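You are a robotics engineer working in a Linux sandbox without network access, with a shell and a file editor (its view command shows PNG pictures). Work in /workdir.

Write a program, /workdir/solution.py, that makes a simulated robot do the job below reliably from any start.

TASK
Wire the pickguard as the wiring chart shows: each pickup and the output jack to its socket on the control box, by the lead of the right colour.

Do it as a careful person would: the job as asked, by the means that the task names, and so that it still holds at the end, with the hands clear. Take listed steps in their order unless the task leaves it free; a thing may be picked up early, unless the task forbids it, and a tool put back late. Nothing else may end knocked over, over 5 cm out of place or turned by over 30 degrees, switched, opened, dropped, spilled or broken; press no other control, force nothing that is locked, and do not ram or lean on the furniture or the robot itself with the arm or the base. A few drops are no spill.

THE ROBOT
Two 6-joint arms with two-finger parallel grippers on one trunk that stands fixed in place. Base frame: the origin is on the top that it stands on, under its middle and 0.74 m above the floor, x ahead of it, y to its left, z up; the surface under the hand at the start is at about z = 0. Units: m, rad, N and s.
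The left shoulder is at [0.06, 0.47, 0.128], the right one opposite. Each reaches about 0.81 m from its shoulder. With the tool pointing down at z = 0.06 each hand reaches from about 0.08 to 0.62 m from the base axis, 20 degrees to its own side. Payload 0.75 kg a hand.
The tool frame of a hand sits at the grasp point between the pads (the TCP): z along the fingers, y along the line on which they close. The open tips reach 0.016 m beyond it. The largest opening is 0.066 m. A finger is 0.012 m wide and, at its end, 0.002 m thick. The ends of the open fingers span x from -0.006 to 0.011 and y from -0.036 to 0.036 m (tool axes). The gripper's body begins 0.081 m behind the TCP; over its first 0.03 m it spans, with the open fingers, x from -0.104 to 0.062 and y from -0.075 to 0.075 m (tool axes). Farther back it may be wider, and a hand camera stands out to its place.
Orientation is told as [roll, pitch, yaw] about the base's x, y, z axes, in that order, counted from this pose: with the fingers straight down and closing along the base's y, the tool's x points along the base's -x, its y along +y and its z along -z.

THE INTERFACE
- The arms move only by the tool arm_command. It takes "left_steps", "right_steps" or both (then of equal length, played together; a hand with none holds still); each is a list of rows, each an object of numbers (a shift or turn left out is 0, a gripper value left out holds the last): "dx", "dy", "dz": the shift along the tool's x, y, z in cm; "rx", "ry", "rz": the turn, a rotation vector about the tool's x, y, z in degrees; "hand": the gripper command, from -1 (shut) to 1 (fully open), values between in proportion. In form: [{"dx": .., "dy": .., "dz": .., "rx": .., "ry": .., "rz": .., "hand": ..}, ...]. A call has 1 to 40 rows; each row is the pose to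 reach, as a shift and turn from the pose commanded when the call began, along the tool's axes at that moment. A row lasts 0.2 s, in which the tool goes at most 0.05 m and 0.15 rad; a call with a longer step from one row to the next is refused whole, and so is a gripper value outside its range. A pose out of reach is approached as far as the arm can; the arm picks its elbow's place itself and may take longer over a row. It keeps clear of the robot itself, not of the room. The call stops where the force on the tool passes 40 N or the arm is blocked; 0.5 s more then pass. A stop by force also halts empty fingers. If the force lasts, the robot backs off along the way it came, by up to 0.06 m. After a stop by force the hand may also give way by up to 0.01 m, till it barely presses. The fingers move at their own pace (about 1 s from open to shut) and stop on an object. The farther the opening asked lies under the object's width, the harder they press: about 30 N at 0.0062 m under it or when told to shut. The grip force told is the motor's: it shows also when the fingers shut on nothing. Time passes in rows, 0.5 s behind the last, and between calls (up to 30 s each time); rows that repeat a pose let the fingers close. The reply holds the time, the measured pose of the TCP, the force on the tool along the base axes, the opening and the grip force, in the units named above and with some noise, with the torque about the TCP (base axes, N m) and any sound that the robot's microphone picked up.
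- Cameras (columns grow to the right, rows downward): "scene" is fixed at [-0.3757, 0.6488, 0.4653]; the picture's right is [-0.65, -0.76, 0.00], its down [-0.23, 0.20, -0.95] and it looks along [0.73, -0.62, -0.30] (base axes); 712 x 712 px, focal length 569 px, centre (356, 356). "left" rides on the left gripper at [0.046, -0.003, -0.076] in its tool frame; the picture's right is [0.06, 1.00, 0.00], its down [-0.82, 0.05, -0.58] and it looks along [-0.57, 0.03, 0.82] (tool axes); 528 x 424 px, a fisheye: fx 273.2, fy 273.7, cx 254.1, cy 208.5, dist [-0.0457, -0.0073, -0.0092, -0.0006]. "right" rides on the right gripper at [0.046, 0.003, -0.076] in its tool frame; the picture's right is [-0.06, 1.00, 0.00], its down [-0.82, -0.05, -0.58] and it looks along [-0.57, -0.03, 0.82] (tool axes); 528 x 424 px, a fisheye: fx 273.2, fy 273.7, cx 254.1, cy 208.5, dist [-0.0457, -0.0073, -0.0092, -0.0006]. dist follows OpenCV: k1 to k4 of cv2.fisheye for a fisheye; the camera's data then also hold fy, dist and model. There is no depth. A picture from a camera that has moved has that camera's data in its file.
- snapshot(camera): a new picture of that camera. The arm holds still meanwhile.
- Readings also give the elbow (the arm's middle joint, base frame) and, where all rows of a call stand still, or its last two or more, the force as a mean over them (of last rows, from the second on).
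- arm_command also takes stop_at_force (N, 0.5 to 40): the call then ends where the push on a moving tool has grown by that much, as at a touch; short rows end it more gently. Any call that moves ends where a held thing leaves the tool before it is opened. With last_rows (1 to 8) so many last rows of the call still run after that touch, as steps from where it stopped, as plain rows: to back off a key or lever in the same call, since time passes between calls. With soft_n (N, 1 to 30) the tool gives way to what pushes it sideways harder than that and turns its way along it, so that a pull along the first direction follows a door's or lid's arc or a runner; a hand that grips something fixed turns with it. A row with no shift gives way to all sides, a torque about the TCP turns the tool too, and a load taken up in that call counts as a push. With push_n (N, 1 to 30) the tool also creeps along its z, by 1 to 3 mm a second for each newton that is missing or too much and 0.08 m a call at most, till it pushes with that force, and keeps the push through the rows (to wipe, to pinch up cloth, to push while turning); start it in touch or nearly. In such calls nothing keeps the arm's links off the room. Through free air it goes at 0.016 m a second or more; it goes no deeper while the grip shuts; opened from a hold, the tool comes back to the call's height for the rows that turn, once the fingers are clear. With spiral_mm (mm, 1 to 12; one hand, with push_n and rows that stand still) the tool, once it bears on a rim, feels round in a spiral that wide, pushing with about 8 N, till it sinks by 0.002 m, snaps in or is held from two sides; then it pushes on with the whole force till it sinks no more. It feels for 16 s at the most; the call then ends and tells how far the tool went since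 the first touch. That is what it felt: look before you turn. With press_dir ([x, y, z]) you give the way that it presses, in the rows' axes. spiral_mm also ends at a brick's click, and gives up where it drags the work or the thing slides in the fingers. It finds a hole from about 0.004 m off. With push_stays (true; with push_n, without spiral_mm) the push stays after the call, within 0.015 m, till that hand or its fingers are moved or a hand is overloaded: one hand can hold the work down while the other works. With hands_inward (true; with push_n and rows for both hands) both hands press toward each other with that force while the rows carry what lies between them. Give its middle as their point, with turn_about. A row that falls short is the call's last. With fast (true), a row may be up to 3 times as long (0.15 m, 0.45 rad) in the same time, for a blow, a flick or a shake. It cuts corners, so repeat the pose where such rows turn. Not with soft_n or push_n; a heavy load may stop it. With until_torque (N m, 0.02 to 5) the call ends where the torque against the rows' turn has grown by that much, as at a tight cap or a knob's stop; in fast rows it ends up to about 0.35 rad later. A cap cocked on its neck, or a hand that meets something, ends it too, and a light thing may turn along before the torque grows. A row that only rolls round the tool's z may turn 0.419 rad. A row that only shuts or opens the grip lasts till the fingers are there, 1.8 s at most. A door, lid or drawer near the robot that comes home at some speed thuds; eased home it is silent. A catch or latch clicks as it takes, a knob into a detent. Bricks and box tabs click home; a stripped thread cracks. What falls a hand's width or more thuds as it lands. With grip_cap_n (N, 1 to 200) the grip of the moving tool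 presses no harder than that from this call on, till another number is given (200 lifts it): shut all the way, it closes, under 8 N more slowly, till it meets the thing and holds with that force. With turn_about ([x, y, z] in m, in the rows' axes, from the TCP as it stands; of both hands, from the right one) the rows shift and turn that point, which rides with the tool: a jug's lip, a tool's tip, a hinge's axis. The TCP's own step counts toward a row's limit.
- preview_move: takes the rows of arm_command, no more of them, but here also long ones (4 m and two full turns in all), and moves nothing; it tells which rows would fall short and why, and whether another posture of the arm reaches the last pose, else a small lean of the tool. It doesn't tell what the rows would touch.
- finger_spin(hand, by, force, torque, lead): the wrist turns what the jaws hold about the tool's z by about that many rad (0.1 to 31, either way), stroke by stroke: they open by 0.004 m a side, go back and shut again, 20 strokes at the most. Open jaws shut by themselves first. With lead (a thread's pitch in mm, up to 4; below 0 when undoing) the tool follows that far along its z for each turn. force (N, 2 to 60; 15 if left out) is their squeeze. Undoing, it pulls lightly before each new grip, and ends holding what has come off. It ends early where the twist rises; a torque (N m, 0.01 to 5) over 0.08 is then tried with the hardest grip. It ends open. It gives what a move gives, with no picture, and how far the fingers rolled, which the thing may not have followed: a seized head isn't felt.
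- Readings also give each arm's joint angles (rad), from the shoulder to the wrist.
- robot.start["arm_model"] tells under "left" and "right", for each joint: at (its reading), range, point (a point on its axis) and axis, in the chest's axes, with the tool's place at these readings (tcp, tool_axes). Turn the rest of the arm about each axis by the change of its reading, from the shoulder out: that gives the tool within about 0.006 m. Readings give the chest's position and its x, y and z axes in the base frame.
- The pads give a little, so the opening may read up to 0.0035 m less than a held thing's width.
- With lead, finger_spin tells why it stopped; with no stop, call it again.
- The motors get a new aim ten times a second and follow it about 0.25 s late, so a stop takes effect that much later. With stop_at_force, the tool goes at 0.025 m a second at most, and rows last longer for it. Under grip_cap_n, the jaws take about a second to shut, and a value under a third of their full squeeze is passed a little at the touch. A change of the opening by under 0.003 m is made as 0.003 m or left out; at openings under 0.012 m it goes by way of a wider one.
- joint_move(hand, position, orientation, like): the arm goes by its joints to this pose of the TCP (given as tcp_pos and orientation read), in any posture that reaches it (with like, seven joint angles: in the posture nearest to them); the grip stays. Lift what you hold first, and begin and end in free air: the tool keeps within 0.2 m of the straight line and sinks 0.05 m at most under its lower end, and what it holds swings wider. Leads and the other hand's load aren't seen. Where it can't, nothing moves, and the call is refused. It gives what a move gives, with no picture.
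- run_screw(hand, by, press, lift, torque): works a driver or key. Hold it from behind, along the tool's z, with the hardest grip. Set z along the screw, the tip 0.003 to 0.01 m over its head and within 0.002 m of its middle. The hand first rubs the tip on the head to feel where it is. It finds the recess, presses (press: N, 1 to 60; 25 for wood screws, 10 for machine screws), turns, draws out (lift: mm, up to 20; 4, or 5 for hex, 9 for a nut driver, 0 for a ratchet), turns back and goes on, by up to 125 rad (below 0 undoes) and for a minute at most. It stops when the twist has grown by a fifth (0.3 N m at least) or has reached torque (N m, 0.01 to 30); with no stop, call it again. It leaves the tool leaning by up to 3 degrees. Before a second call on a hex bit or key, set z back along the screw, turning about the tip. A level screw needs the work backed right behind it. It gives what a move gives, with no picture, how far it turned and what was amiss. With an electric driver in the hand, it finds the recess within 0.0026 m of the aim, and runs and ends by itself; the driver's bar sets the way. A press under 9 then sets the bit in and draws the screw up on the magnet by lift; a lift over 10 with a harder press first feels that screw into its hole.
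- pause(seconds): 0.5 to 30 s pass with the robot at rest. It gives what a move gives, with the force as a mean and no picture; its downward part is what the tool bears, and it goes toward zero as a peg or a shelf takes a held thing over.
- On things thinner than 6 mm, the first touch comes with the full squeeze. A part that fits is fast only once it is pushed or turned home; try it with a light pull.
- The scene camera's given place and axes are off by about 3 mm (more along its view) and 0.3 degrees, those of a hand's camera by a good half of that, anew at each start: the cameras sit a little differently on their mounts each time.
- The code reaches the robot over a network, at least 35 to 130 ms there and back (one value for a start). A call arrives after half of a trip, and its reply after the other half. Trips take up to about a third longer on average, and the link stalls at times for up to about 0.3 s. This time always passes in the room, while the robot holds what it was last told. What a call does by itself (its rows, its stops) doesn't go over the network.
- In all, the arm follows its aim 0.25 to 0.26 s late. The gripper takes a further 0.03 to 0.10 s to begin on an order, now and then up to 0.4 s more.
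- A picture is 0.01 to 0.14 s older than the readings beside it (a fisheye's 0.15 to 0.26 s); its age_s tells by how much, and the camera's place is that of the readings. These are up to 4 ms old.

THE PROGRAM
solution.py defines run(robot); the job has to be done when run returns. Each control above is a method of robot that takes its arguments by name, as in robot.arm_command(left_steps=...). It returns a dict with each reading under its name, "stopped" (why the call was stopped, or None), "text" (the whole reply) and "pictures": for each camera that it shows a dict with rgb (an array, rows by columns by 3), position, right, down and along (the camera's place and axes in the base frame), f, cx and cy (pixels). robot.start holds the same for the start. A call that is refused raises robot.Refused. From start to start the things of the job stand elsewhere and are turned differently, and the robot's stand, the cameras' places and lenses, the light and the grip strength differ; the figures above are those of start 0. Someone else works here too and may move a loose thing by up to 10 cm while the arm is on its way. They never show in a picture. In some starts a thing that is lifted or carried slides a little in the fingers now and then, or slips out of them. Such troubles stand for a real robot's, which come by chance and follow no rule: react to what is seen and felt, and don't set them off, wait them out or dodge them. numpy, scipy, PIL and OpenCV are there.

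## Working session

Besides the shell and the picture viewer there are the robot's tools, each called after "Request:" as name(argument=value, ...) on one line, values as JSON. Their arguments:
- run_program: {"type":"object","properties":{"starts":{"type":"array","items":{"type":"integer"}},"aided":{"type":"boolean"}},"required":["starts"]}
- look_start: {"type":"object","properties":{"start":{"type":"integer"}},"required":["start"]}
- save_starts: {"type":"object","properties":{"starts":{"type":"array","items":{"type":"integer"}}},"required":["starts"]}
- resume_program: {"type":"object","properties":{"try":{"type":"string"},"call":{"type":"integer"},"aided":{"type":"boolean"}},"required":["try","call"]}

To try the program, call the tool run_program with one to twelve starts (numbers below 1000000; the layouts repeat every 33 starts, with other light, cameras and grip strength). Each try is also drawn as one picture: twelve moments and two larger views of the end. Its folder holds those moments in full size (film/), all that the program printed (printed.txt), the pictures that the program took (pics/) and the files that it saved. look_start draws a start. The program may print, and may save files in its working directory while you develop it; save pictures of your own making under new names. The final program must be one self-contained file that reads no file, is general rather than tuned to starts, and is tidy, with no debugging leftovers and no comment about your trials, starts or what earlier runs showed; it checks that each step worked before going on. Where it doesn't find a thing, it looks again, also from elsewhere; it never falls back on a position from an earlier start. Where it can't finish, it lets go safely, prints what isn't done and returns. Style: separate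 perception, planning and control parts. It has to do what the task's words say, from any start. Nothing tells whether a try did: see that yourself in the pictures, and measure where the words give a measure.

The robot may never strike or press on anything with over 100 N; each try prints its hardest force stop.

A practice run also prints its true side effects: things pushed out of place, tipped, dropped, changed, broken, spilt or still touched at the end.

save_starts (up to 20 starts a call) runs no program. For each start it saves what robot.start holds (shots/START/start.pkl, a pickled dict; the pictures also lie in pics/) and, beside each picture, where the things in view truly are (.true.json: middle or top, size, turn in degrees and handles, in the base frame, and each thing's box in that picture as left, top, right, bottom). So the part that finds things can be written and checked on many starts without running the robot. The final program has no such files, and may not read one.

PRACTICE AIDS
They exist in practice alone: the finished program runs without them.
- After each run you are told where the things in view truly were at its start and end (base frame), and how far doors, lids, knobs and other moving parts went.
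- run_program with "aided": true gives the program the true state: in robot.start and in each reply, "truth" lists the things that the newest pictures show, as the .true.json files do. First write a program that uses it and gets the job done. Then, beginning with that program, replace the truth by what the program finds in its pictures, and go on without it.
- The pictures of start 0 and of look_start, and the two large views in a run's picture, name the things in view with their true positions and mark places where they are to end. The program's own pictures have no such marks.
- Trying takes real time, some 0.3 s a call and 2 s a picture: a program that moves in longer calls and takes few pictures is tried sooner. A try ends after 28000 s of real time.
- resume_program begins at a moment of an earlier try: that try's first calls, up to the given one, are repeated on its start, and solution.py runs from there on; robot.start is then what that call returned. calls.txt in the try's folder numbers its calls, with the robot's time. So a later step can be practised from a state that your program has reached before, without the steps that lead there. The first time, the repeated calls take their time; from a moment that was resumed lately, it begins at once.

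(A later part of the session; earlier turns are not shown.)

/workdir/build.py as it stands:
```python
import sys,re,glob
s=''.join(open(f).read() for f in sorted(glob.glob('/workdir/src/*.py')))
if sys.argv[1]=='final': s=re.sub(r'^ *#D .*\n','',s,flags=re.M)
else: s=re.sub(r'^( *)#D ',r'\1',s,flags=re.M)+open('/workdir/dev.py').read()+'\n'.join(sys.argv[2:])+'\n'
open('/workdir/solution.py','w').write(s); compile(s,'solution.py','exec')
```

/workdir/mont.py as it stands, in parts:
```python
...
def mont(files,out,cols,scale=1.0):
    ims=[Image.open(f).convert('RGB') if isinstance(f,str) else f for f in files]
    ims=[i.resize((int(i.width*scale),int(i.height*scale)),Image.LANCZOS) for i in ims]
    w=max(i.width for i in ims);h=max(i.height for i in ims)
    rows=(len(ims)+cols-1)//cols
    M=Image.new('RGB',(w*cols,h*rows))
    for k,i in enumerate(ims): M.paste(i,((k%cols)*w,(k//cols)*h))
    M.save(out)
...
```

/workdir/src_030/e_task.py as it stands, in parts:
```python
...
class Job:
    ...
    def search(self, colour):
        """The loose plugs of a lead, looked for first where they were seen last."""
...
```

Request:
run_program(starts=[134,135,136,137,138,139,140,141,142,143,144])

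```text
start 134: the program ran to its end; ended at 774 s after 929 calls; force stops 0; side effects: none; picture: runs/033_start134/film.png
truly, at the start (base frame, m): white lead middle [0.266, 0.059, 0.002]; white plug middle [0.167, 0.023, 0.005], turned 83.0 degrees; white plug middle [0.172, 0.065, 0.005], turned 83.0 degrees; yellow lead middle [0.2, -0.143, 0.002]; yellow plug middle [0.206, -0.05, 0.005], turned -17.0 degrees; yellow plug middle [0.246, -0.063, 0.005], turned -17.0 degrees; blue lead middle [0.228, -0.375, 0.002]; blue plug middle [0.249, -0.297, 0.005], turned -30.0 degrees; blue plug middle [0.286, -0.318, 0.005], turned -30.0 degrees; red lead middle [0.481, -0.466, 0.002]; red plug middle [0.413, -0.5, 0.005], turned 100.0 degrees; red plug middle [0.405, -0.458, 0.005], turned 100.0 degrees; long tone bar middle [0.315, 0.37, 0.007], turned 0.0 degrees; bridge plate middle [0.435, 0.31, 0.01], turned 0.0 degrees; plate rest middle [0.435, 0.31, 0.004], turned -90.0 degrees; short tone bar middle [0.305, 0.33, 0.006], turned 0.0 degrees
truly, at the end (base frame, m): white lead middle [0.324, -0.078, 0.024]; white plug middle [0.393, 0.0, 0.038], turned 89.0 degrees; white plug middle [0.391, -0.166, 0.039], turned -90.0 degrees; yellow lead middle [0.312, -0.125, 0.02]; yellow plug middle [0.393, -0.053, 0.039], turned -90.0 degrees; yellow plug middle [0.392, -0.2, 0.039], turned -91.0 degrees; blue lead middle [0.377, -0.187, 0.04]; blue plug middle [0.393, -0.106, 0.038], turned 91.0 degrees; blue plug middle [0.394, -0.234, 0.038], turned -90.0 degrees; red lead middle [0.326, -0.307, 0.026]; red plug middle [0.394, -0.268, 0.039], turned -90.0 degrees; red plug middle [0.394, -0.36, 0.039], turned -90.0 degrees; long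 tone bar middle [0.315, 0.37, 0.007], turned 0.0 degrees; short tone bar middle [0.305, 0.33, 0.006], turned 0.0 degrees; finger brace middle [0.29, 0.29, 0.005], turned 0.0 degrees; finger brace middle [0.295, 0.255, 0.005], turned -2.0 degrees
All four leads are plugged in as the chart shows.

start 135: the program ran to its end; ended at 689 s after 747 calls; force stops 0; side effects: none; picture: runs/033_start135/film.png
truly, at the start (base frame, m): white lead middle [0.37, 0.106, 0.002]; white plug middle [0.274, 0.069, 0.005], turned 99.0 degrees; white plug middle [0.267, 0.11, 0.005], turned 99.0 degrees; yellow lead middle [0.232, -0.151, 0.002]; yellow plug middle [0.244, -0.059, 0.005], turned -20.0 degrees; yellow plug middle [0.283, -0.073, 0.005], turned -20.0 degrees; blue lead middle [0.258, -0.385, 0.002]; blue plug middle [0.216, -0.316, 0.005], turned 16.0 degrees; blue plug middle [0.257, -0.304, 0.005], turned 16.0 degrees; red lead middle [0.405, -0.521, 0.002]; red plug middle [0.331, -0.537, 0.005], turned 85.0 degrees; red plug middle [0.334, -0.495, 0.005], turned 85.0 degrees; long tone bar middle [0.315, 0.32, 0.007], turned 0.0 degrees; bracing leaflet middle [0.634, 0.545, 0.133], turned -90.0 degrees; bridge plate middle [0.435, 0.26, 0.01], turned 0.0 degrees; short tone bar middle [0.305, 0.28, 0.006], turned 0.0 degrees
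truly, at the end (base frame, m): white lead middle [0.337, -0.136, 0.042]; white plug middle [0.393, -0.05, 0.039], turned 90.0 degrees; white plug middle [0.393, -0.216, 0.038], turned -90.0 degrees; yellow lead middle [0.312, -0.177, 0.02]; yellow plug middle [0.393, -0.103, 0.039], turned -90.0 degrees; yellow plug middle [0.394, -0.25, 0.039], turned -90.0 degrees; blue lead middle [0.325, -0.221, 0.021]; blue plug middle [0.393, -0.156, 0.039], turned -90.0 degrees; blue plug middle [0.393, -0.284, 0.039], turned -90.0 degrees; red lead middle [0.327, -0.359, 0.048]; red plug middle [0.393, -0.41, 0.038], turned -11.0 degrees; red plug middle [0.393, -0.318, 0.038], turned 90.0 degrees; long tone bar middle [0.315, 0.32, 0.007], turned 0.0 degrees; short tone bar middle [0.305, 0.28, 0.006], turned 0.0 degrees; finger brace middle [0.29, 0.24, 0.005], turned 0.0 degrees; finger brace middle [0.295, 0.205, 0.005], turned -2.0 degrees
All four leads are plugged in as the chart shows.

start 136: the program ran to its end; ended at 730 s after 846 calls; force stops 0; side effects: none; picture: runs/033_start136/film.png
truly, at the start (base frame, m): white lead middle [0.248, 0.055, 0.002]; white plug middle [0.164, -0.004, 0.005], turned 113.0 degrees; white plug middle [0.147, 0.034, 0.005], turned 113.0 degrees; yellow lead middle [0.247, -0.165, 0.002]; yellow plug middle [0.246, -0.074, 0.005], turned -22.0 degrees; yellow plug middle [0.285, -0.089, 0.005], turned -22.0 degrees; blue lead middle [0.21, -0.302, 0.002]; blue plug middle [0.198, -0.222, 0.005], turned -6.0 degrees; blue plug middle [0.24, -0.226, 0.005], turned -6.0 degrees; red lead middle [0.347, -0.399, 0.004]; red plug middle [0.296, -0.42, 0.005], turned 123.0 degrees; red plug middle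 [0.272, -0.385, 0.005], turned 123.0 degrees; long tone bar middle [0.315, 0.37, 0.007], turned 0.0 degrees; bridge plate middle [0.435, 0.31, 0.01], turned 0.0 degrees; plate rest middle [0.435, 0.31, 0.004], turned -90.0 degrees; short tone bar middle [0.305, 0.33, 0.006], turned 0.0 degrees
truly, at the end (base frame, m): white lead middle [0.322, -0.096, 0.026]; white plug middle [0.393, 0.0, 0.038], turned -90.0 degrees; white plug middle [0.394, -0.166, 0.039], turned -90.0 degrees; yellow lead middle [0.315, -0.133, 0.019]; yellow plug middle [0.394, -0.053, 0.039], turned -90.0 degrees; yellow plug middle [0.394, -0.2, 0.038], turned -90.0 degrees; blue lead middle [0.325, -0.171, 0.02]; blue plug middle [0.394, -0.106, 0.039], turned -90.0 degrees; blue plug middle [0.393, -0.234, 0.038], turned -90.0 degrees; red lead middle [0.332, -0.297, 0.037]; red plug middle [0.394, -0.268, 0.039], turned -90.0 degrees; red plug middle [0.394, -0.36, 0.039], turned -90.0 degrees; long tone bar middle [0.315, 0.37, 0.007], turned 0.0 degrees; short tone bar middle [0.305, 0.33, 0.006], turned 0.0 degrees; finger brace middle [0.29, 0.29, 0.005], turned 0.0 degrees; finger brace middle [0.295, 0.255, 0.005], turned -2.0 degrees
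All four leads are plugged in as the chart shows.

start 137: the program ran to its end; ended at 685 s after 825 calls; force stops 0; side effects: none; picture: runs/033_start137/film.png
truly, at the start (base frame, m): white lead middle [0.365, 0.164, 0.002]; white plug middle [0.285, 0.099, 0.005], turned 117.0 degrees; white plug middle [0.266, 0.136, 0.005], turned 117.0 degrees; yellow lead middle [0.15, -0.097, 0.002]; yellow plug middle [0.156, -0.004, 0.005], turned -17.0 degrees; yellow plug middle [0.196, -0.016, 0.005], turned -17.0 degrees; blue lead middle [0.209, -0.319, 0.002]; blue plug middle [0.209, -0.238, 0.005], turned -15.0 degrees; blue plug middle [0.25, -0.249, 0.005], turned -15.0 degrees; red lead middle [0.297, -0.533, 0.002]; red plug middle [0.223, -0.546, 0.005], turned 84.0 degrees; red plug middle [0.227, -0.505, 0.005], turned 84.0 degrees; bracing leaflet middle [0.584, 0.545, 0.133], turned -90.0 degrees; long tone bar middle [0.265, 0.32, 0.007], turned 0.0 degrees; bridge plate middle [0.385, 0.26, 0.01], turned 0.0 degrees; plate rest middle [0.385, 0.26, 0.004], turned -90.0 degrees
truly, at the end (base frame, m): white lead middle [0.282, -0.135, 0.038]; white plug middle [0.343, -0.05, 0.039], turned 90.0 degrees; white plug middle [0.343, -0.216, 0.038], turned -90.0 degrees; yellow lead middle [0.262, -0.177, 0.02]; yellow plug middle [0.343, -0.103, 0.039], turned -90.0 degrees; yellow plug middle [0.343, -0.25, 0.039], turned -90.0 degrees; blue lead middle [0.275, -0.221, 0.021]; blue plug middle [0.343, -0.156, 0.038], turned -90.0 degrees; blue plug middle [0.343, -0.284, 0.039], turned -90.0 degrees; red lead middle [0.279, -0.357, 0.024]; red plug middle [0.343, -0.318, 0.039], turned -90.0 degrees; red plug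 middle [0.343, -0.41, 0.038], turned 25.0 degrees; long tone bar middle [0.265, 0.32, 0.007], turned 0.0 degrees; short tone bar middle [0.255, 0.28, 0.006], turned 0.0 degrees; finger brace middle [0.24, 0.24, 0.005], turned 0.0 degrees; bridge plate middle [0.385, 0.26, 0.01], turned 0.0 degrees
All four leads are plugged in as the chart shows.

start 138: the program ran to its end; ended at 694 s after 783 calls; force stops 0; side effects: none; picture: runs/033_start138/film.png
truly, at the start (base frame, m): white lead middle [0.305, 0.044, 0.002]; white plug middle [0.2, 0.054, 0.005], turned 63.0 degrees; white plug middle [0.219, 0.091, 0.005], turned 63.0 degrees; yellow lead middle [0.192, -0.13, 0.002]; yellow plug middle [0.2, -0.037, 0.005], turned -18.0 degrees; yellow plug middle [0.239, -0.05, 0.005], turned -18.0 degrees; blue lead middle [0.235, -0.293, 0.002]; blue plug middle [0.239, -0.212, 0.005], turned -18.0 degrees; blue plug middle [0.279, -0.225, 0.005], turned -18.0 degrees; red lead middle [0.285, -0.458, 0.002]; red plug middle [0.23, -0.51, 0.005], turned 117.0 degrees; red plug middle [0.211, -0.473, 0.005], turned 117.0 degrees; bracing leaflet middle [0.633, 0.545, 0.133], turned -90.0 degrees; long tone bar middle [0.315, 0.32, 0.007], turned 0.0 degrees; bridge plate middle [0.435, 0.26, 0.01], turned 0.0 degrees; short tone bar middle [0.305, 0.28, 0.006], turned 0.0 degrees
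truly, at the end (base frame, m): white lead middle [0.31, -0.135, 0.033]; white plug middle [0.394, -0.216, 0.039], turned 107.0 degrees; white plug middle [0.393, -0.05, 0.038], turned -91.0 degrees; yellow lead middle [0.312, -0.177, 0.021]; yellow plug middle [0.393, -0.103, 0.039], turned -90.0 degrees; yellow plug middle [0.394, -0.25, 0.038], turned -90.0 degrees; blue lead middle [0.323, -0.221, 0.025]; blue plug middle [0.394, -0.156, 0.039], turned -90.0 degrees; blue plug middle [0.394, -0.284, 0.038], turned -90.0 degrees; red lead middle [0.324, -0.362, 0.028]; red plug middle [0.394, -0.318, 0.039], turned -90.0 degrees; red plug middle [0.394, -0.41, 0.038], turned -90.0 degrees; long tone bar middle [0.315, 0.32, 0.007], turned 0.0 degrees; short tone bar middle [0.305, 0.28, 0.006], turned 0.0 degrees; finger brace middle [0.29, 0.24, 0.005], turned 0.0 degrees; finger brace middle [0.295, 0.205, 0.005], turned -2.0 degrees
All four leads are plugged in as the chart shows.

start 139: the program ran to its end; ended at 702 s after 795 calls; force stops 0; side effects: none; picture: runs/033_start139/film.png
truly, at the start (base frame, m): white lead middle [0.241, 0.059, 0.002]; white plug middle [0.169, -0.014, 0.005], turned 123.0 degrees; white plug middle [0.146, 0.021, 0.005], turned 123.0 degrees; yellow lead middle [0.296, -0.193, 0.002]; yellow plug middle [0.242, -0.121, 0.005], turned 32.0 degrees; yellow plug middle [0.277, -0.099, 0.005], turned 32.0 degrees; blue lead middle [0.223, -0.319, 0.002]; blue plug middle [0.198, -0.242, 0.005], turned 3.0 degrees; blue plug middle [0.24, -0.24, 0.005], turned 3.0 degrees; red lead middle [0.317, -0.508, 0.002]; red plug middle [0.242, -0.522, 0.005], turned 84.0 degrees; red plug middle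 [0.246, -0.48, 0.005], turned 84.0 degrees; bracing leaflet middle [0.633, 0.545, 0.133], turned -90.0 degrees; long tone bar middle [0.315, 0.32, 0.007], turned 0.0 degrees; bridge plate middle [0.435, 0.26, 0.01], turned 0.0 degrees; short tone bar middle [0.305, 0.28, 0.006], turned 0.0 degrees
truly, at the end (base frame, m): white lead middle [0.331, -0.139, 0.038]; white plug middle [0.393, -0.05, 0.038], turned 89.0 degrees; white plug middle [0.394, -0.216, 0.038], turned -90.0 degrees; yellow lead middle [0.321, -0.177, 0.028]; yellow plug middle [0.394, -0.103, 0.039], turned -90.0 degrees; yellow plug middle [0.394, -0.25, 0.039], turned -90.0 degrees; blue lead middle [0.325, -0.223, 0.02]; blue plug middle [0.394, -0.156, 0.039], turned -90.0 degrees; blue plug middle [0.394, -0.284, 0.038], turned -90.0 degrees; red lead middle [0.326, -0.355, 0.031]; red plug middle [0.394, -0.41, 0.038], turned 89.0 degrees; red plug middle [0.394, -0.318, 0.039], turned 90.0 degrees; long tone bar middle [0.315, 0.32, 0.007], turned 0.0 degrees; finger brace middle [0.295, 0.205, 0.005], turned -2.0 degrees; bridge plate middle [0.435, 0.26, 0.01], turned 0.0 degrees; plate rest middle [0.435, 0.26, 0.004], turned -90.0 degrees
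All four leads are plugged in as the chart shows.

start 140: the program ran to its end; ended at 810 s after 956 calls; force stops 1, the hardest at 40 N; side effects: none; picture: runs/033_start140/film.png
truly, at the start (base frame, m): white lead middle [0.419, 0.137, 0.002]; white plug middle [0.334, 0.079, 0.005], turned 113.0 degrees; white plug middle [0.318, 0.118, 0.005], turned 112.0 degrees; yellow lead middle [0.137, -0.239, 0.002]; yellow plug middle [0.136, -0.146, 0.005], turned -13.0 degrees; yellow plug middle [0.177, -0.156, 0.005], turned -13.0 degrees; blue lead middle [0.245, -0.38, 0.002]; blue plug middle [0.203, -0.32, 0.005], turned 33.0 degrees; blue plug middle [0.239, -0.298, 0.005], turned 33.0 degrees; red lead middle [0.312, -0.454, 0.002]; red plug middle [0.254, -0.478, 0.005], turned 115.0 degrees; red plug middle [0.236, -0.44, 0.005], turned 115.0 degrees; bracing leaflet middle [0.583, 0.545, 0.133], turned -90.0 degrees; long tone bar middle [0.265, 0.32, 0.007], turned 0.0 degrees; bridge plate middle [0.385, 0.26, 0.01], turned 0.0 degrees; plate rest middle [0.385, 0.26, 0.004], turned -90.0 degrees
truly, at the end (base frame, m): white lead middle [0.28, -0.137, 0.039]; white plug middle [0.343, -0.05, 0.039], turned 114.0 degrees; white plug middle [0.344, -0.216, 0.038], turned -91.0 degrees; yellow lead middle [0.263, -0.177, 0.02]; yellow plug middle [0.343, -0.103, 0.038], turned -90.0 degrees; yellow plug middle [0.344, -0.25, 0.038], turned -90.0 degrees; blue lead middle [0.275, -0.216, 0.022]; blue plug middle [0.344, -0.156, 0.038], turned -90.0 degrees; blue plug middle [0.344, -0.284, 0.039], turned -90.0 degrees; red lead middle [0.28, -0.349, 0.032]; red plug middle [0.344, -0.318, 0.039], turned -90.0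 degrees; red plug middle [0.344, -0.41, 0.039], turned -90.0 degrees; long tone bar middle [0.265, 0.32, 0.007], turned 0.0 degrees; short tone bar middle [0.255, 0.28, 0.006], turned 0.0 degrees; finger brace middle [0.24, 0.24, 0.005], turned 0.0 degrees; bridge plate middle [0.385, 0.26, 0.01], turned 0.0 degrees
All four leads are plugged in as the chart shows.

start 141: the program ran to its end; ended at 717 s after 807 calls; force stops 0; side effects: none; picture: runs/033_start141/film.png
truly, at the start (base frame, m): white lead middle [0.364, 0.182, 0.002]; white plug middle [0.269, 0.143, 0.005], turned 100.0 degrees; white plug middle [0.262, 0.184, 0.005], turned 100.0 degrees; yellow lead middle [0.203, -0.088, 0.002]; yellow plug middle [0.237, -0.001, 0.005], turned -35.0 degrees; yellow plug middle [0.271, -0.025, 0.005], turned -35.0 degrees; blue lead middle [0.29, -0.347, 0.002]; blue plug middle [0.23, -0.292, 0.005], turned 33.0 degrees; blue plug middle [0.266, -0.269, 0.005], turned 33.0 degrees; red lead middle [0.461, -0.456, 0.002]; red plug middle [0.402, -0.503, 0.005], turned 112.0 degrees; red plug middle [0.386, -0.464, 0.005], turned 112.0 degrees; finger brace middle [0.295, 0.255, 0.005], turned -2.0 degrees; finger brace middle [0.29, 0.29, 0.005], turned 0.0 degrees; short tone bar middle [0.305, 0.33, 0.006], turned 0.0 degrees; bridge plate middle [0.435, 0.31, 0.01], turned 0.0 degrees
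truly, at the end (base frame, m): white lead middle [0.332, -0.084, 0.038]; white plug middle [0.393, 0.0, 0.039], turned 90.0 degrees; white plug middle [0.393, -0.166, 0.038], turned -91.0 degrees; yellow lead middle [0.313, -0.127, 0.02]; yellow plug middle [0.394, -0.053, 0.039], turned -90.0 degrees; yellow plug middle [0.394, -0.2, 0.039], turned -90.0 degrees; blue lead middle [0.325, -0.172, 0.02]; blue plug middle [0.394, -0.106, 0.039], turned -90.0 degrees; blue plug middle [0.394, -0.234, 0.038], turned -90.0 degrees; red lead middle [0.372, -0.303, 0.033]; red plug middle [0.394, -0.268, 0.039], turned -90.0 degrees; red plug middle [0.394, -0.36, 0.039], turned 91.0 degrees; long tone bar middle [0.315, 0.37, 0.007], turned 0.0 degrees; short tone bar middle [0.305, 0.33, 0.006], turned 0.0 degrees; finger brace middle [0.29, 0.29, 0.005], turned 0.0 degrees; finger brace middle [0.295, 0.255, 0.005], turned -2.0 degrees
All four leads are plugged in as the chart shows.

start 142: the program ran to its end; ended at 719 s after 837 calls; force stops 0; side effects: none; picture: runs/033_start142/film.png
truly, at the start (base frame, m): white lead middle [0.467, 0.221, 0.002]; white plug middle [0.373, 0.18, 0.005], turned 101.0 degrees; white plug middle [0.364, 0.221, 0.005], turned 101.0 degrees; yellow lead middle [0.291, -0.056, 0.002]; yellow plug middle [0.228, 0.008, 0.005], turned 38.0 degrees; yellow plug middle [0.261, 0.034, 0.005], turned 38.0 degrees; blue lead middle [0.215, -0.264, 0.002]; blue plug middle [0.199, -0.185, 0.005], turned -3.0 degrees; blue plug middle [0.241, -0.187, 0.005], turned -3.0 degrees; red lead middle [0.321, -0.463, 0.002]; red plug middle [0.246, -0.456, 0.005], turned 68.0 degrees; red plug middle [0.262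, -0.417, 0.005], turned 68.0 degrees; long tone bar middle [0.315, 0.37, 0.007], turned 0.0 degrees; bridge plate middle [0.435, 0.31, 0.01], turned 0.0 degrees; plate rest middle [0.435, 0.31, 0.004], turned -90.0 degrees; short tone bar middle [0.305, 0.33, 0.006], turned 0.0 degrees
truly, at the end (base frame, m): white lead middle [0.384, -0.096, 0.043]; white plug middle [0.393, 0.0, 0.038], turned -46.0 degrees; white plug middle [0.394, -0.166, 0.039], turned -90.0 degrees; yellow lead middle [0.312, -0.124, 0.021]; yellow plug middle [0.393, -0.053, 0.039], turned -90.0 degrees; yellow plug middle [0.394, -0.2, 0.039], turned -90.0 degrees; blue lead middle [0.323, -0.171, 0.024]; blue plug middle [0.393, -0.106, 0.039], turned -90.0 degrees; blue plug middle [0.394, -0.234, 0.038], turned -90.0 degrees; red lead middle [0.336, -0.324, 0.027]; red plug middle [0.394, -0.36, 0.038], turned -90.0 degrees; red plug middle [0.394, -0.268, 0.038], turned -90.0 degrees; long tone bar middle [0.315, 0.37, 0.007], turned 0.0 degrees; short tone bar middle [0.305, 0.33, 0.006], turned 0.0 degrees; finger brace middle [0.29, 0.29, 0.005], turned 0.0 degrees; finger brace middle [0.295, 0.255, 0.005], turned -2.0 degrees
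All four leads are plugged in as the chart shows.

start 143: the program ran to its end; ended at 696 s after 849 calls; force stops 0; side effects: none; picture: runs/033_start143/film.png
truly, at the start (base frame, m): white lead middle [0.402, 0.236, 0.002]; white plug middle [0.325, 0.172, 0.005], turned 124.0 degrees; white plug middle [0.301, 0.207, 0.005], turned 124.0 degrees; yellow lead middle [0.122, -0.119, 0.002]; yellow plug middle [0.163, -0.035, 0.005], turned -39.0 degrees; yellow plug middle [0.195, -0.062, 0.005], turned -39.0 degrees; blue lead middle [0.21, -0.301, 0.002]; blue plug middle [0.23, -0.223, 0.005], turned -29.0 degrees; blue plug middle [0.267, -0.244, 0.005], turned -29.0 degrees; red lead middle [0.357, -0.436, 0.002]; red plug middle [0.287, -0.465, 0.005], turned 96.0 degrees; red plug middle [0.282, -0.423, 0.005], turned 96.0 degrees; long tone bar middle [0.315, 0.37, 0.007], turned 0.0 degrees; bridge plate middle [0.435, 0.31, 0.01], turned 0.0 degrees; plate rest middle [0.435, 0.31, 0.004], turned -90.0 degrees; short tone bar middle [0.305, 0.33, 0.006], turned 0.0 degrees
truly, at the end (base frame, m): white lead middle [0.318, -0.078, 0.031]; white plug middle [0.393, 0.0, 0.039], turned 90.0 degrees; white plug middle [0.394, -0.166, 0.039], turned -90.0 degrees; yellow lead middle [0.313, -0.127, 0.02]; yellow plug middle [0.394, -0.053, 0.039], turned -90.0 degrees; yellow plug middle [0.394, -0.2, 0.039], turned -90.0 degrees; blue lead middle [0.324, -0.171, 0.023]; blue plug middle [0.394, -0.106, 0.039], turned -90.0 degrees; blue plug middle [0.394, -0.234, 0.038], turned -90.0 degrees; red lead middle [0.327, -0.31, 0.049]; red plug middle [0.394, -0.36, 0.038], turned 64.0 degrees; red plug middle [0.394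, -0.268, 0.039], turned 90.0 degrees; long tone bar middle [0.315, 0.37, 0.007], turned 0.0 degrees; short tone bar middle [0.305, 0.33, 0.006], turned 0.0 degrees; finger brace middle [0.29, 0.29, 0.005], turned 0.0 degrees; finger brace middle [0.295, 0.255, 0.005], turned -2.0 degrees
All four leads are plugged in as the chart shows.

start 144: the program ran to its end; ended at 668 s after 802 calls; force stops 0; side effects: none; picture: runs/033_start144/film.png
truly, at the start (base frame, m): white lead middle [0.453, 0.15, 0.002]; white plug middle [0.356, 0.115, 0.005], turned 98.0 degrees; white plug middle [0.351, 0.157, 0.005], turned 98.0 degrees; yellow lead middle [0.19, -0.213, 0.002]; yellow plug middle [0.12, -0.152, 0.005], turned 36.0 degrees; yellow plug middle [0.154, -0.128, 0.005], turned 36.0 degrees; blue lead middle [0.23, -0.391, 0.002]; blue plug middle [0.208, -0.313, 0.005], turned 1.0 degrees; blue plug middle [0.25, -0.312, 0.005], turned 1.0 degrees; red lead middle [0.283, -0.509, 0.002]; red plug middle [0.22, -0.55, 0.005], turned 107.0 degrees; red plug middle [0.208, -0.51, 0.005], turned 107.0 degrees; bracing leaflet middle [0.583, 0.545, 0.133], turned -90.0 degrees; long tone bar middle [0.265, 0.32, 0.007], turned 0.0 degrees; bridge plate middle [0.385, 0.26, 0.01], turned 0.0 degrees; plate rest middle [0.385, 0.26, 0.004], turned -90.0 degrees
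truly, at the end (base frame, m): white lead middle [0.3, -0.132, 0.044]; white plug middle [0.344, -0.05, 0.039], turned 90.0 degrees; white plug middle [0.344, -0.216, 0.039], turned -90.0 degrees; yellow lead middle [0.262, -0.177, 0.02]; yellow plug middle [0.343, -0.103, 0.039], turned -90.0 degrees; yellow plug middle [0.344, -0.25, 0.038], turned -90.0 degrees; blue lead middle [0.274, -0.223, 0.023]; blue plug middle [0.343, -0.156, 0.039], turned -90.0 degrees; blue plug middle [0.344, -0.284, 0.039], turned -90.0 degrees; red lead middle [0.275, -0.361, 0.028]; red plug middle [0.344, -0.318, 0.038], turned -90.0 degrees; red plug middle [0.344, -0.41, 0.039], turned -91.0 degrees; long tone bar middle [0.265, 0.32, 0.007], turned 0.0 degrees; short tone bar middle [0.255, 0.28, 0.006], turned 0.0 degrees; finger brace middle [0.24, 0.24, 0.005], turned 0.0 degrees; bridge plate middle [0.385, 0.26, 0.01], turned 0.0 degrees
All four leads are plugged in as the chart shows.
```

```bash
cd /workdir; ls runs/033_start134/pics | tail -30 | tr '\n' ' '; cat mont.py | head -20
```

```text
900_right.json 900_right.png 905_right.json 905_right.png 909_right.json 909_right.png 913_right.json 913_right.png 917_right.json 917_right.png 921_right.json 921_right.png 948_right.json 948_right.png 952_right.json 952_right.png 957_right.json 957_right.png 961_right.json 961_right.png 965_right.json 965_right.png 969_right.json 969_right.png 973_right.json 973_right.png 977_right.json 977_right.png 981_right.json 981_right.png import sys
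from PIL import Image
def mont(files,out,cols,scale=1.0):
    ims=[Image.open(f).convert('RGB') if isinstance(f,str) else f for f in files]
    ims=[i.resize((int(i.width*scale),int(i.height*scale)),Image.LANCZOS) for i in ims]
    w=max(i.width for i in ims);h=max(i.height for i in ims)
    rows=(len(ims)+cols-1)//cols
    M=Image.new('RGB',(w*cols,h*rows))
    for k,i in enumerate(ims): M.paste(i,((k%cols)*w,(k//cols)*h))
    M.save(out)
if __name__=='__main__':
    mont(sys.argv[4:],sys.argv[1],int(sys.argv[2]),float(sys.argv[3]))
```

View /workdir/runs/033_start134/film.png

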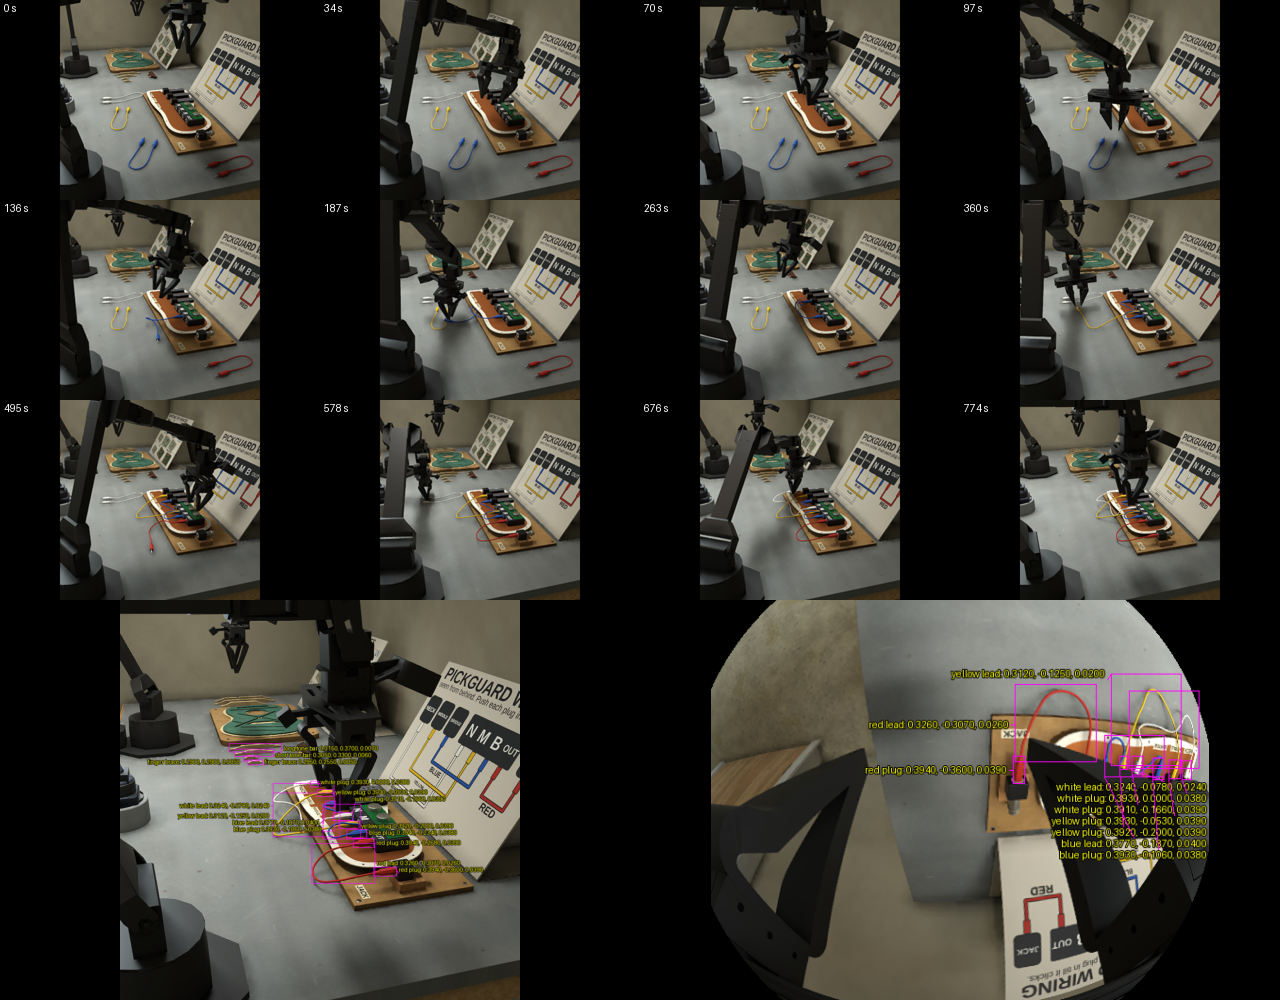

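```bash
cd /workdir && python3 - <<'E'
from PIL import Image
from mont import mont
ims=[]
for n in (948,957,973,965):
    im=Image.open(f'runs/033_start134/pics/{n}_right.png').convert('RGB')
    ims.append(im.crop((140,40,400,250)).resize((650,525),Image.LANCZOS))
mont(ims,'v/m.png',2)
E
```

```text
(no output)
```

View /workdir/v/m.png

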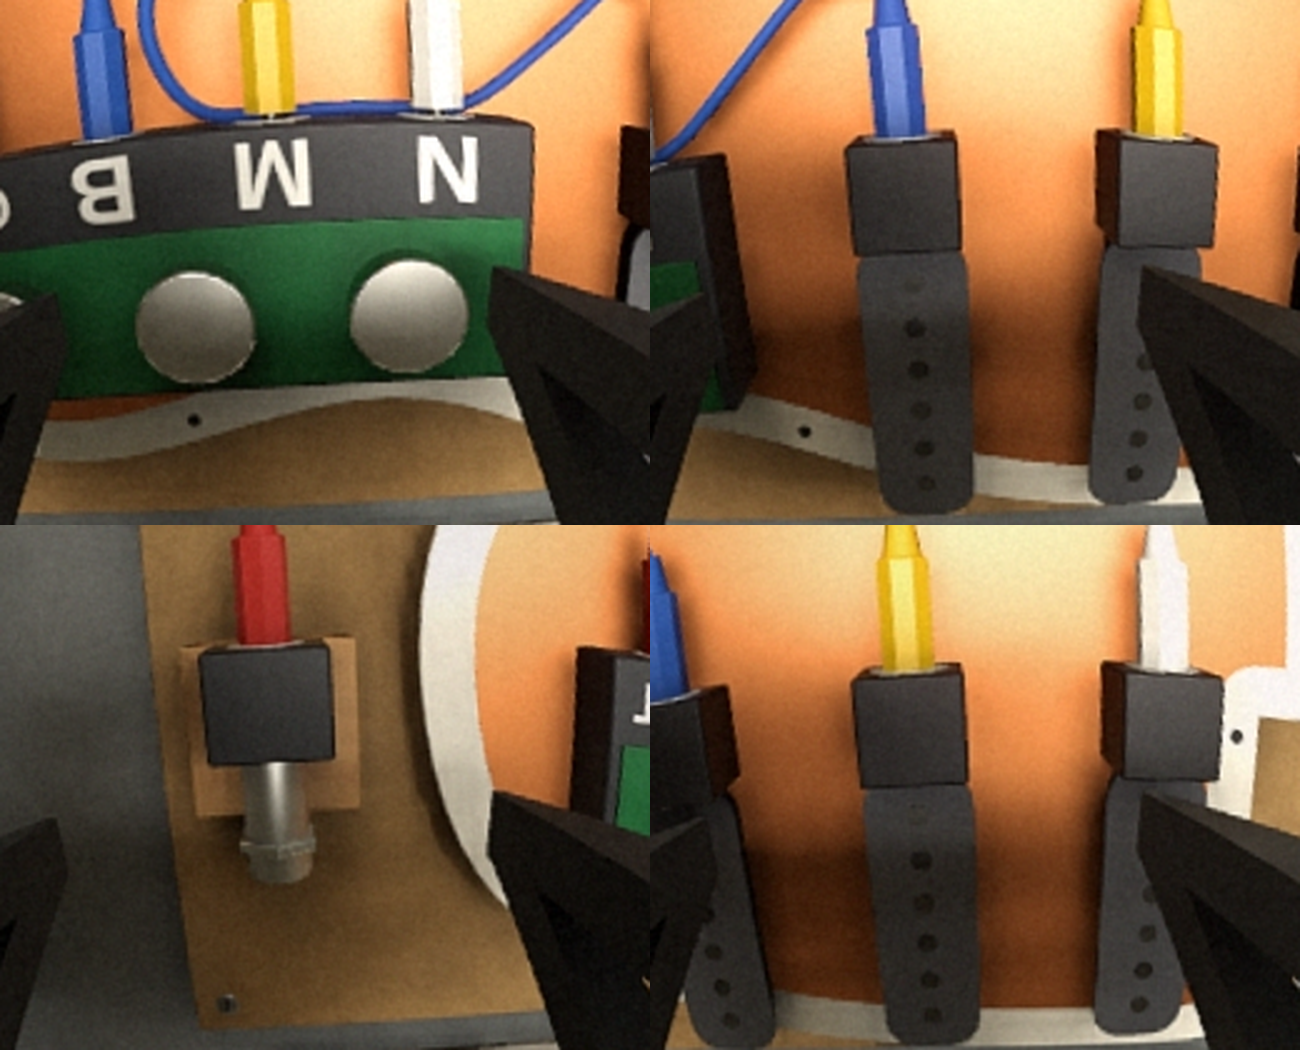

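```bash
cd /workdir && ls runs/033_start134/pics/*_right.png | sed 's/.*\///; s/_right.png//' | tr '\n' ' ' | cut -c1-700; python3 - <<'E'
from PIL import Image, ImageDraw
from mont import mont
import glob,re
fs=sorted(glob.glob('runs/033_start134/pics/*_*.png'),key=lambda f:int(re.search(r'/(\d+)_[a-z]+.png',f).group(1)))
fs=[f for f in fs if 120<int(re.search(r'/(\d+)_[a-z]+.png',f).group(1))<400]
print(len(fs))
ims=[]
for f in fs[:30]:
    im=Image.open(f).convert('RGB').resize((264,212)); ImageDraw.Draw(im).text((3,3),f.split('/')[-1],fill=(255,255,0)); ims.append(im)
mont(ims,'v/m.png',6)
E
```

```text
000 006 011 016 020 025 029 034 039 043 048 053 097 102 107 111 136 166 171 176 181 185 214 221 225 229 255 260 265 269 293 329 334 339 343 347 369 417 444 448 453 457 461 483 519 523 528 532 536 570 575 579 583 604 634 638 643 647 651 676 706 710 716 720 725 751 791 813 818 824 828 832 853 884 888 892 896 900 905 909 913 917 921 948 952 957 961 965 969 973 977 981 
21
```

View /workdir/v/m.png

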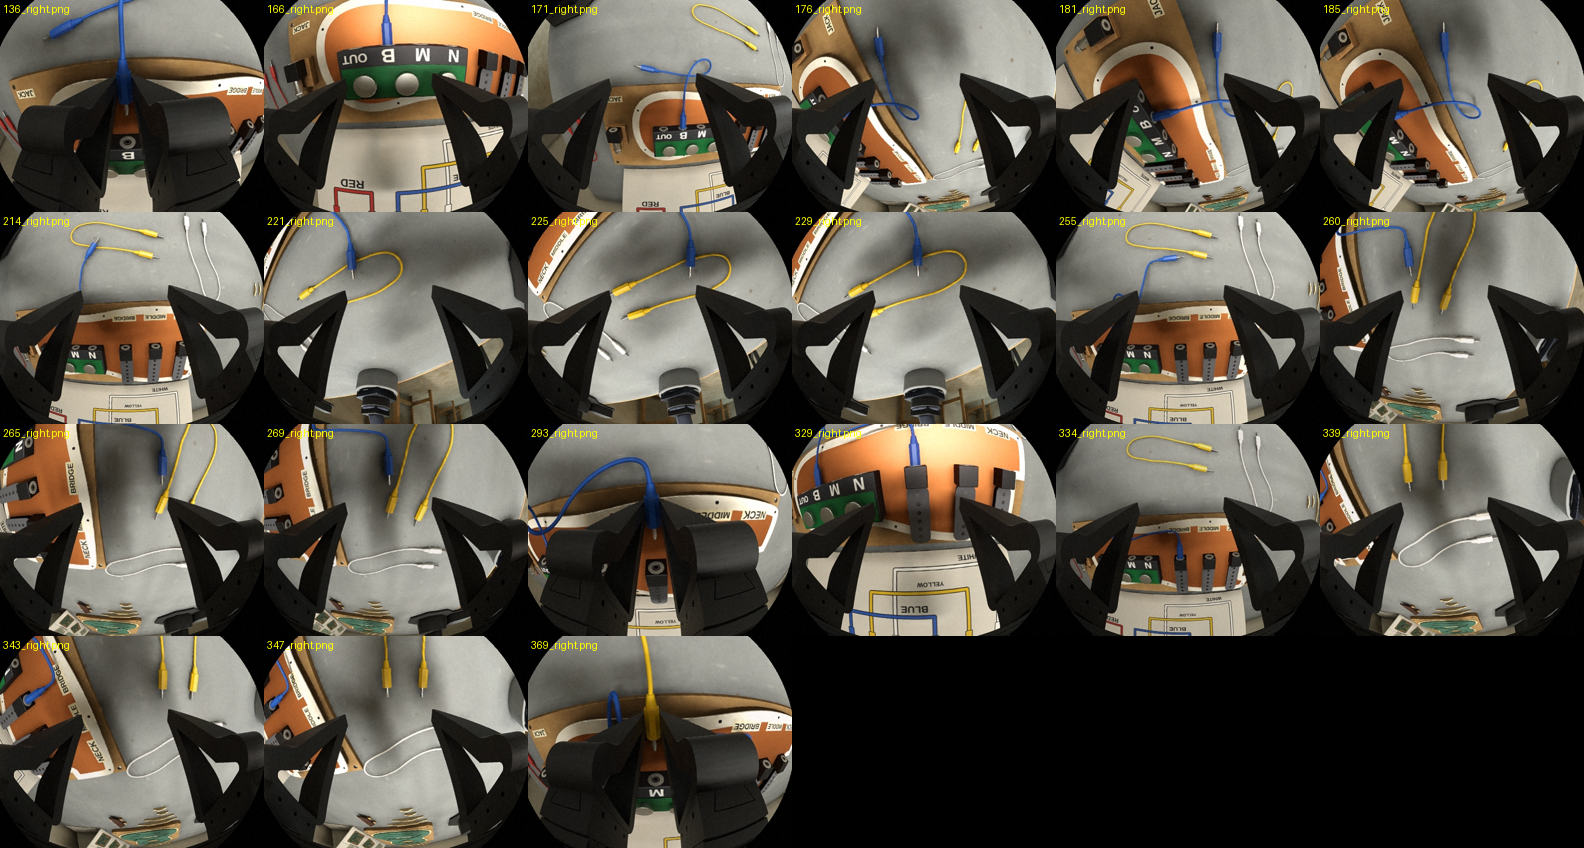

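```bash
cd /workdir && python3 - <<'E'
from PIL import Image, ImageDraw
from mont import mont
ims=[]
for n in (329,334,369,417,444,751):
    im=Image.open(f'runs/033_start134/pics/{n}_right.png').convert('RGB'); ImageDraw.Draw(im).text((3,3),str(n),fill=(255,255,0)); ims.append(im)
mont(ims,'v/m.png',3)
E
```

```text
(no output)
```

View /workdir/v/m.png

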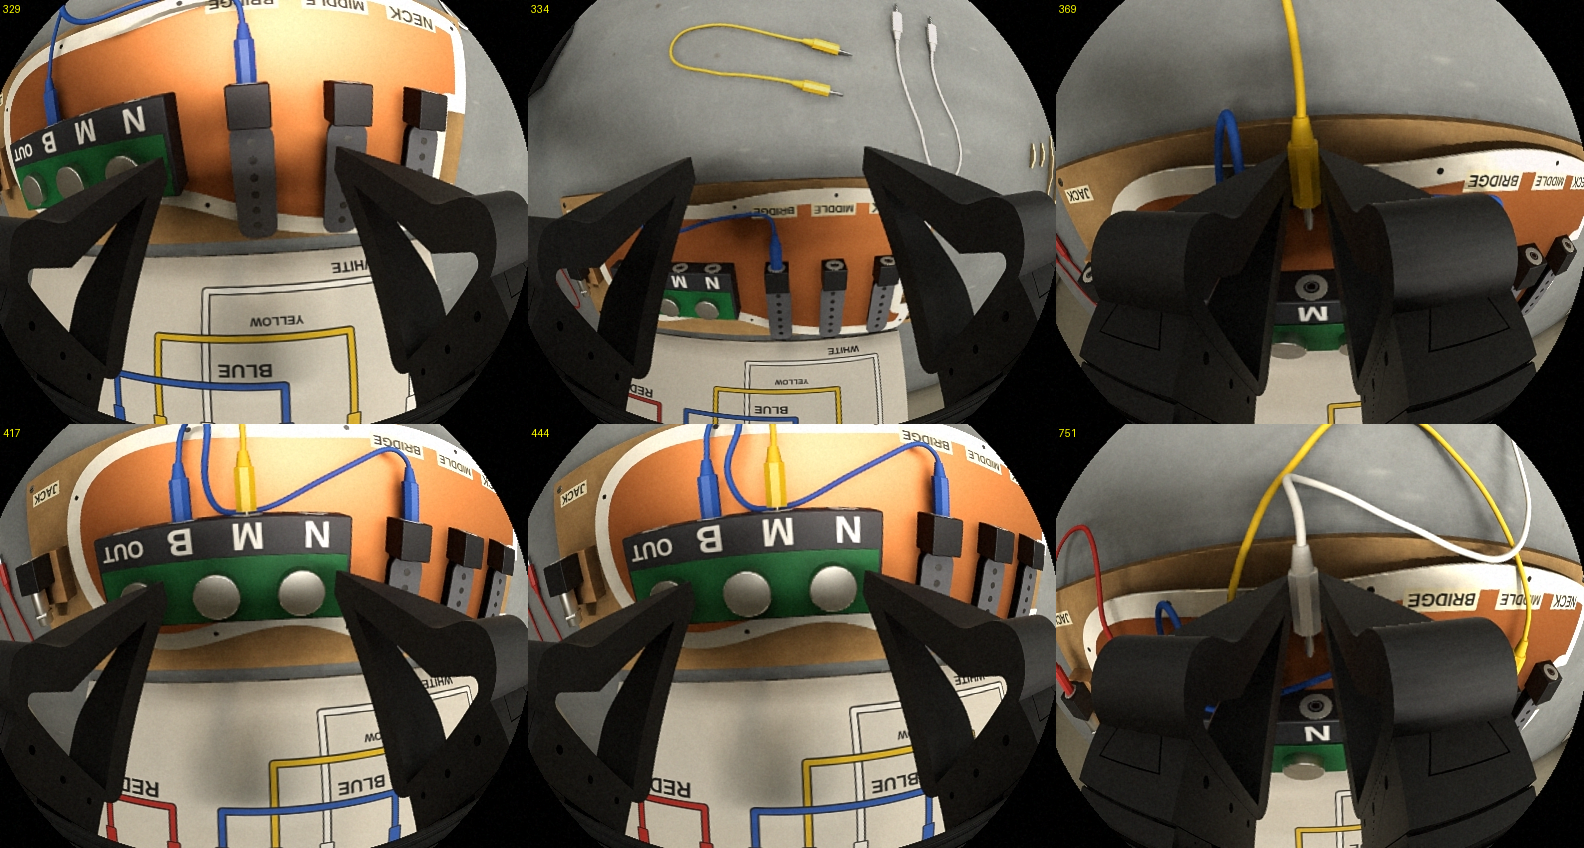

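```bash
cd /workdir && cat mk.py; cat x/e6.py; cat t25.py; python3 t25.py 030 | tail -15 | cut -c1-260; grep -c snapshot runs/033_start134/calls.txt; grep snapshot runs/033_start134/calls.txt | awk '{print $1}' | tr '\n' ' '; ls runs/033_start134/pics/*.png | sed 's/.*\///; s/.png//; s/_right//' | tr '\n' ' '
```

```text
import sys,pickle,base64,subprocess,zlib
run,exp=sys.argv[1:3]
L=pickle.load(open(f'/workdir/runs/{run}/log.pkl','rb')); S=dict(L[0][2]); S.pop('truth',None)
S['pictures']={k:{a:b for a,b in v.items() if a!='rgb'} for k,v in S['pictures'].items()}
cal=pickle.load(open(f'/workdir/runs/{run}/cal.pkl','rb'))
blob=base64.b64encode(zlib.compress(pickle.dumps((S,cal)))).decode()
code=f'''
import base64,zlib
def resumed(robot):
    S,cal=_pk.loads(zlib.decompress(base64.b64decode({blob!r})))
    robot=spy(robot); now=robot.pause(seconds=0.5); robot.start=S; robot.log[0]=('start',{{}},S)
    job=Job(robot); job.board.pose=cal[0]
    for k,a in job.arms.items():
        a.hand.errors=cal[1][k]; a.read(now); a.aim=a.q.copy()
    keep(job)
    return job
'''+open(exp).read()
subprocess.run(['python3','/workdir/build.py','dev',code]+sys.argv[3:],check=True)
def _run(robot):
    job=resumed(robot); job.parked={'left'}
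    job.filled={'B','BRIDGE'}
    job.seen['yellow']=[Plug((0.3,-0.086,0.005),1.5,0,0.9)]
    for socket in ('M',):
        for attempt in range(4):
            if job.safely(job.advance,socket,'yellow',attempt): break
import pickle,sys,glob,re,numpy as np,collections
Y={'NECK':0,'MIDDLE':-.053,'BRIDGE':-.106,'N':-.166,'M':-.2,'B':-.234,'OUT':-.268,'JACK':-.36}
R=collections.defaultdict(list); heard=collections.Counter()
for pre in sys.argv[1:]:
  for f in sorted(glob.glob(f'runs/{pre}*/log.pkl')):
    L=pickle.load(open(f,'rb')); B=pickle.load(open(f.replace('log.pkl','cal.pkl'),'rb'))[0]
    x0=.3935 if B[0]>.385 else .3435; y0=0 if B[1]>-.19 else -.05
    for i,(n,k,r) in enumerate(L):
        if 'heard' in r: heard[str(r['heard'])]+=1
    clicked={}; sock=None; ns=0
    for l in open(f.replace('log.pkl','trace.txt')):
        m=re.match(r'\[(\d+)\] (\S+) (.*)',l)
        if not m: continue
        n,k,r=m.groups()
        if k=='held': sock=r.split()[1]
        if k=='pushed': clicked[sock]='snap' in r; ns+='snap' in r
        if k=='gap':
            s=r.split()[0]; g=float(re.findall(r'[-\d.]+',r)[0]); c=float(re.findall(r'[-\d.]+',r)[-1])
            T=[t for t in L[int(n)][2].get('truth',[]) if 'plug' in t['name'] and abs(t['centre'][1]-Y[s]-y0)<.006 and t['centre'][2]>.03]
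            if c>.45 and T:
                d=round((x0-T[0]['centre'][0])*1000,1); R[d,clicked.get(s)].append(g)
                if 1<d<3 or (d<1 and g>1): print(f.split('/')[1],n,s,'true gap',d,'seen',g,c,clicked.get(s))
    tot=sum('snap' in str(r.get('heard','')) for n,k,r in L)
    if tot!=8 or ns!=tot: print(f.split('/')[1],'snaps',tot,'in pushes',ns)
for k in sorted(R,key=str): print(k,len(R[k]),np.percentile(R[k],[0,5,50,95,100]).round(2))
print(heard)
(-0.5, True) 94 [-1.75 -1.39 -0.57  0.3   0.53]
(0.5, True) 38 [-1.76 -1.35 -0.48  0.36  0.55]
(5.5, False) 1 [5.15 5.15 5.15 5.15 5.15]
(6.5, False) 3 [-1.12 -0.35  6.56  7.34  7.43]
Counter({'snap': 64})
98
6 10 14 18 22 26 30 34 38 42 46 53 57 61 65 69 73 77 83 88 92 96 118 145 149 154 158 162 188 194 198 202 226 231 235 239 262 296 300 305 309 313 334 379 405 409 414 418 422 443 477 481 486 490 494 526 531 535 539 559 588 592 597 601 605 629 658 662 668 672 677 702 741 763 767 773 777 781 802 832 836 840 844 848 852 856 860 864 868 895 899 903 907 911 915 919 923 927 000_left 000 000_scene 006 011 016 020 025 029 034 039 043 048 053 061_left 066_left 071_left 075_left 080_left 084_left 089_left 097 102 107 111 136 166 171 176 181 185 214 221 225 229 255 260 265 269 293 329 334 339 343 347 369 417 444 448 453 457 461 483 519 523 528 532 536 570 575 579 583 604 634 638 643 647 651 676 706 710 716 720 725 751 791 813 818 824 828 832 853 884 888 892 896 900 905 909 913 917 921 948 952 957 961 965 969 973 977 981 
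```

```bash
cd /workdir && sed -n '/def gap_at/,/def planner/p;/# ---- plugging in/,$p' src/e_task.py | grep -n '#D' | cut -c1-230
```

```text
30:            #D note('held', colour, socket, arm.width, show(expected), show(held), 'hand', arm.position * 1000, truth(colour, Plug(arm.position, 0, 0)), 'aim', aim)
46:            #D note('glide', line.tip_of(arm) * 1000, 'aim (0, 0)', 'pitch %.2f' % line.angles[1])
54:            #D note('pushed', entered, line.tip_of(arm) * 1000, snapped(arm), LAST_FORCE)
85:            #D global LAST_FORCE; LAST_FORCE = force; note('  push', force, steering, tip * 1000, arm.reply['right_force'], arm.width, arm.reply.get('heard', ''))
110:        #D note('regrip', by_boot, arm.width, line.tip_of(arm) * 1000)
113:        #D note('pushed', line.tip_of(arm) * 1000, snapped(arm), LAST_FORCE)
165:            #D import traceback; note(traceback.format_exc())
186:            #D break
191:    #D robot = spy(robot)
```

Request:
save_starts(starts=[134])

```text
shots/134: start.pkl, pics/000_scene.true.json, pics/000_right.true.json, pics/000_left.true.json
```

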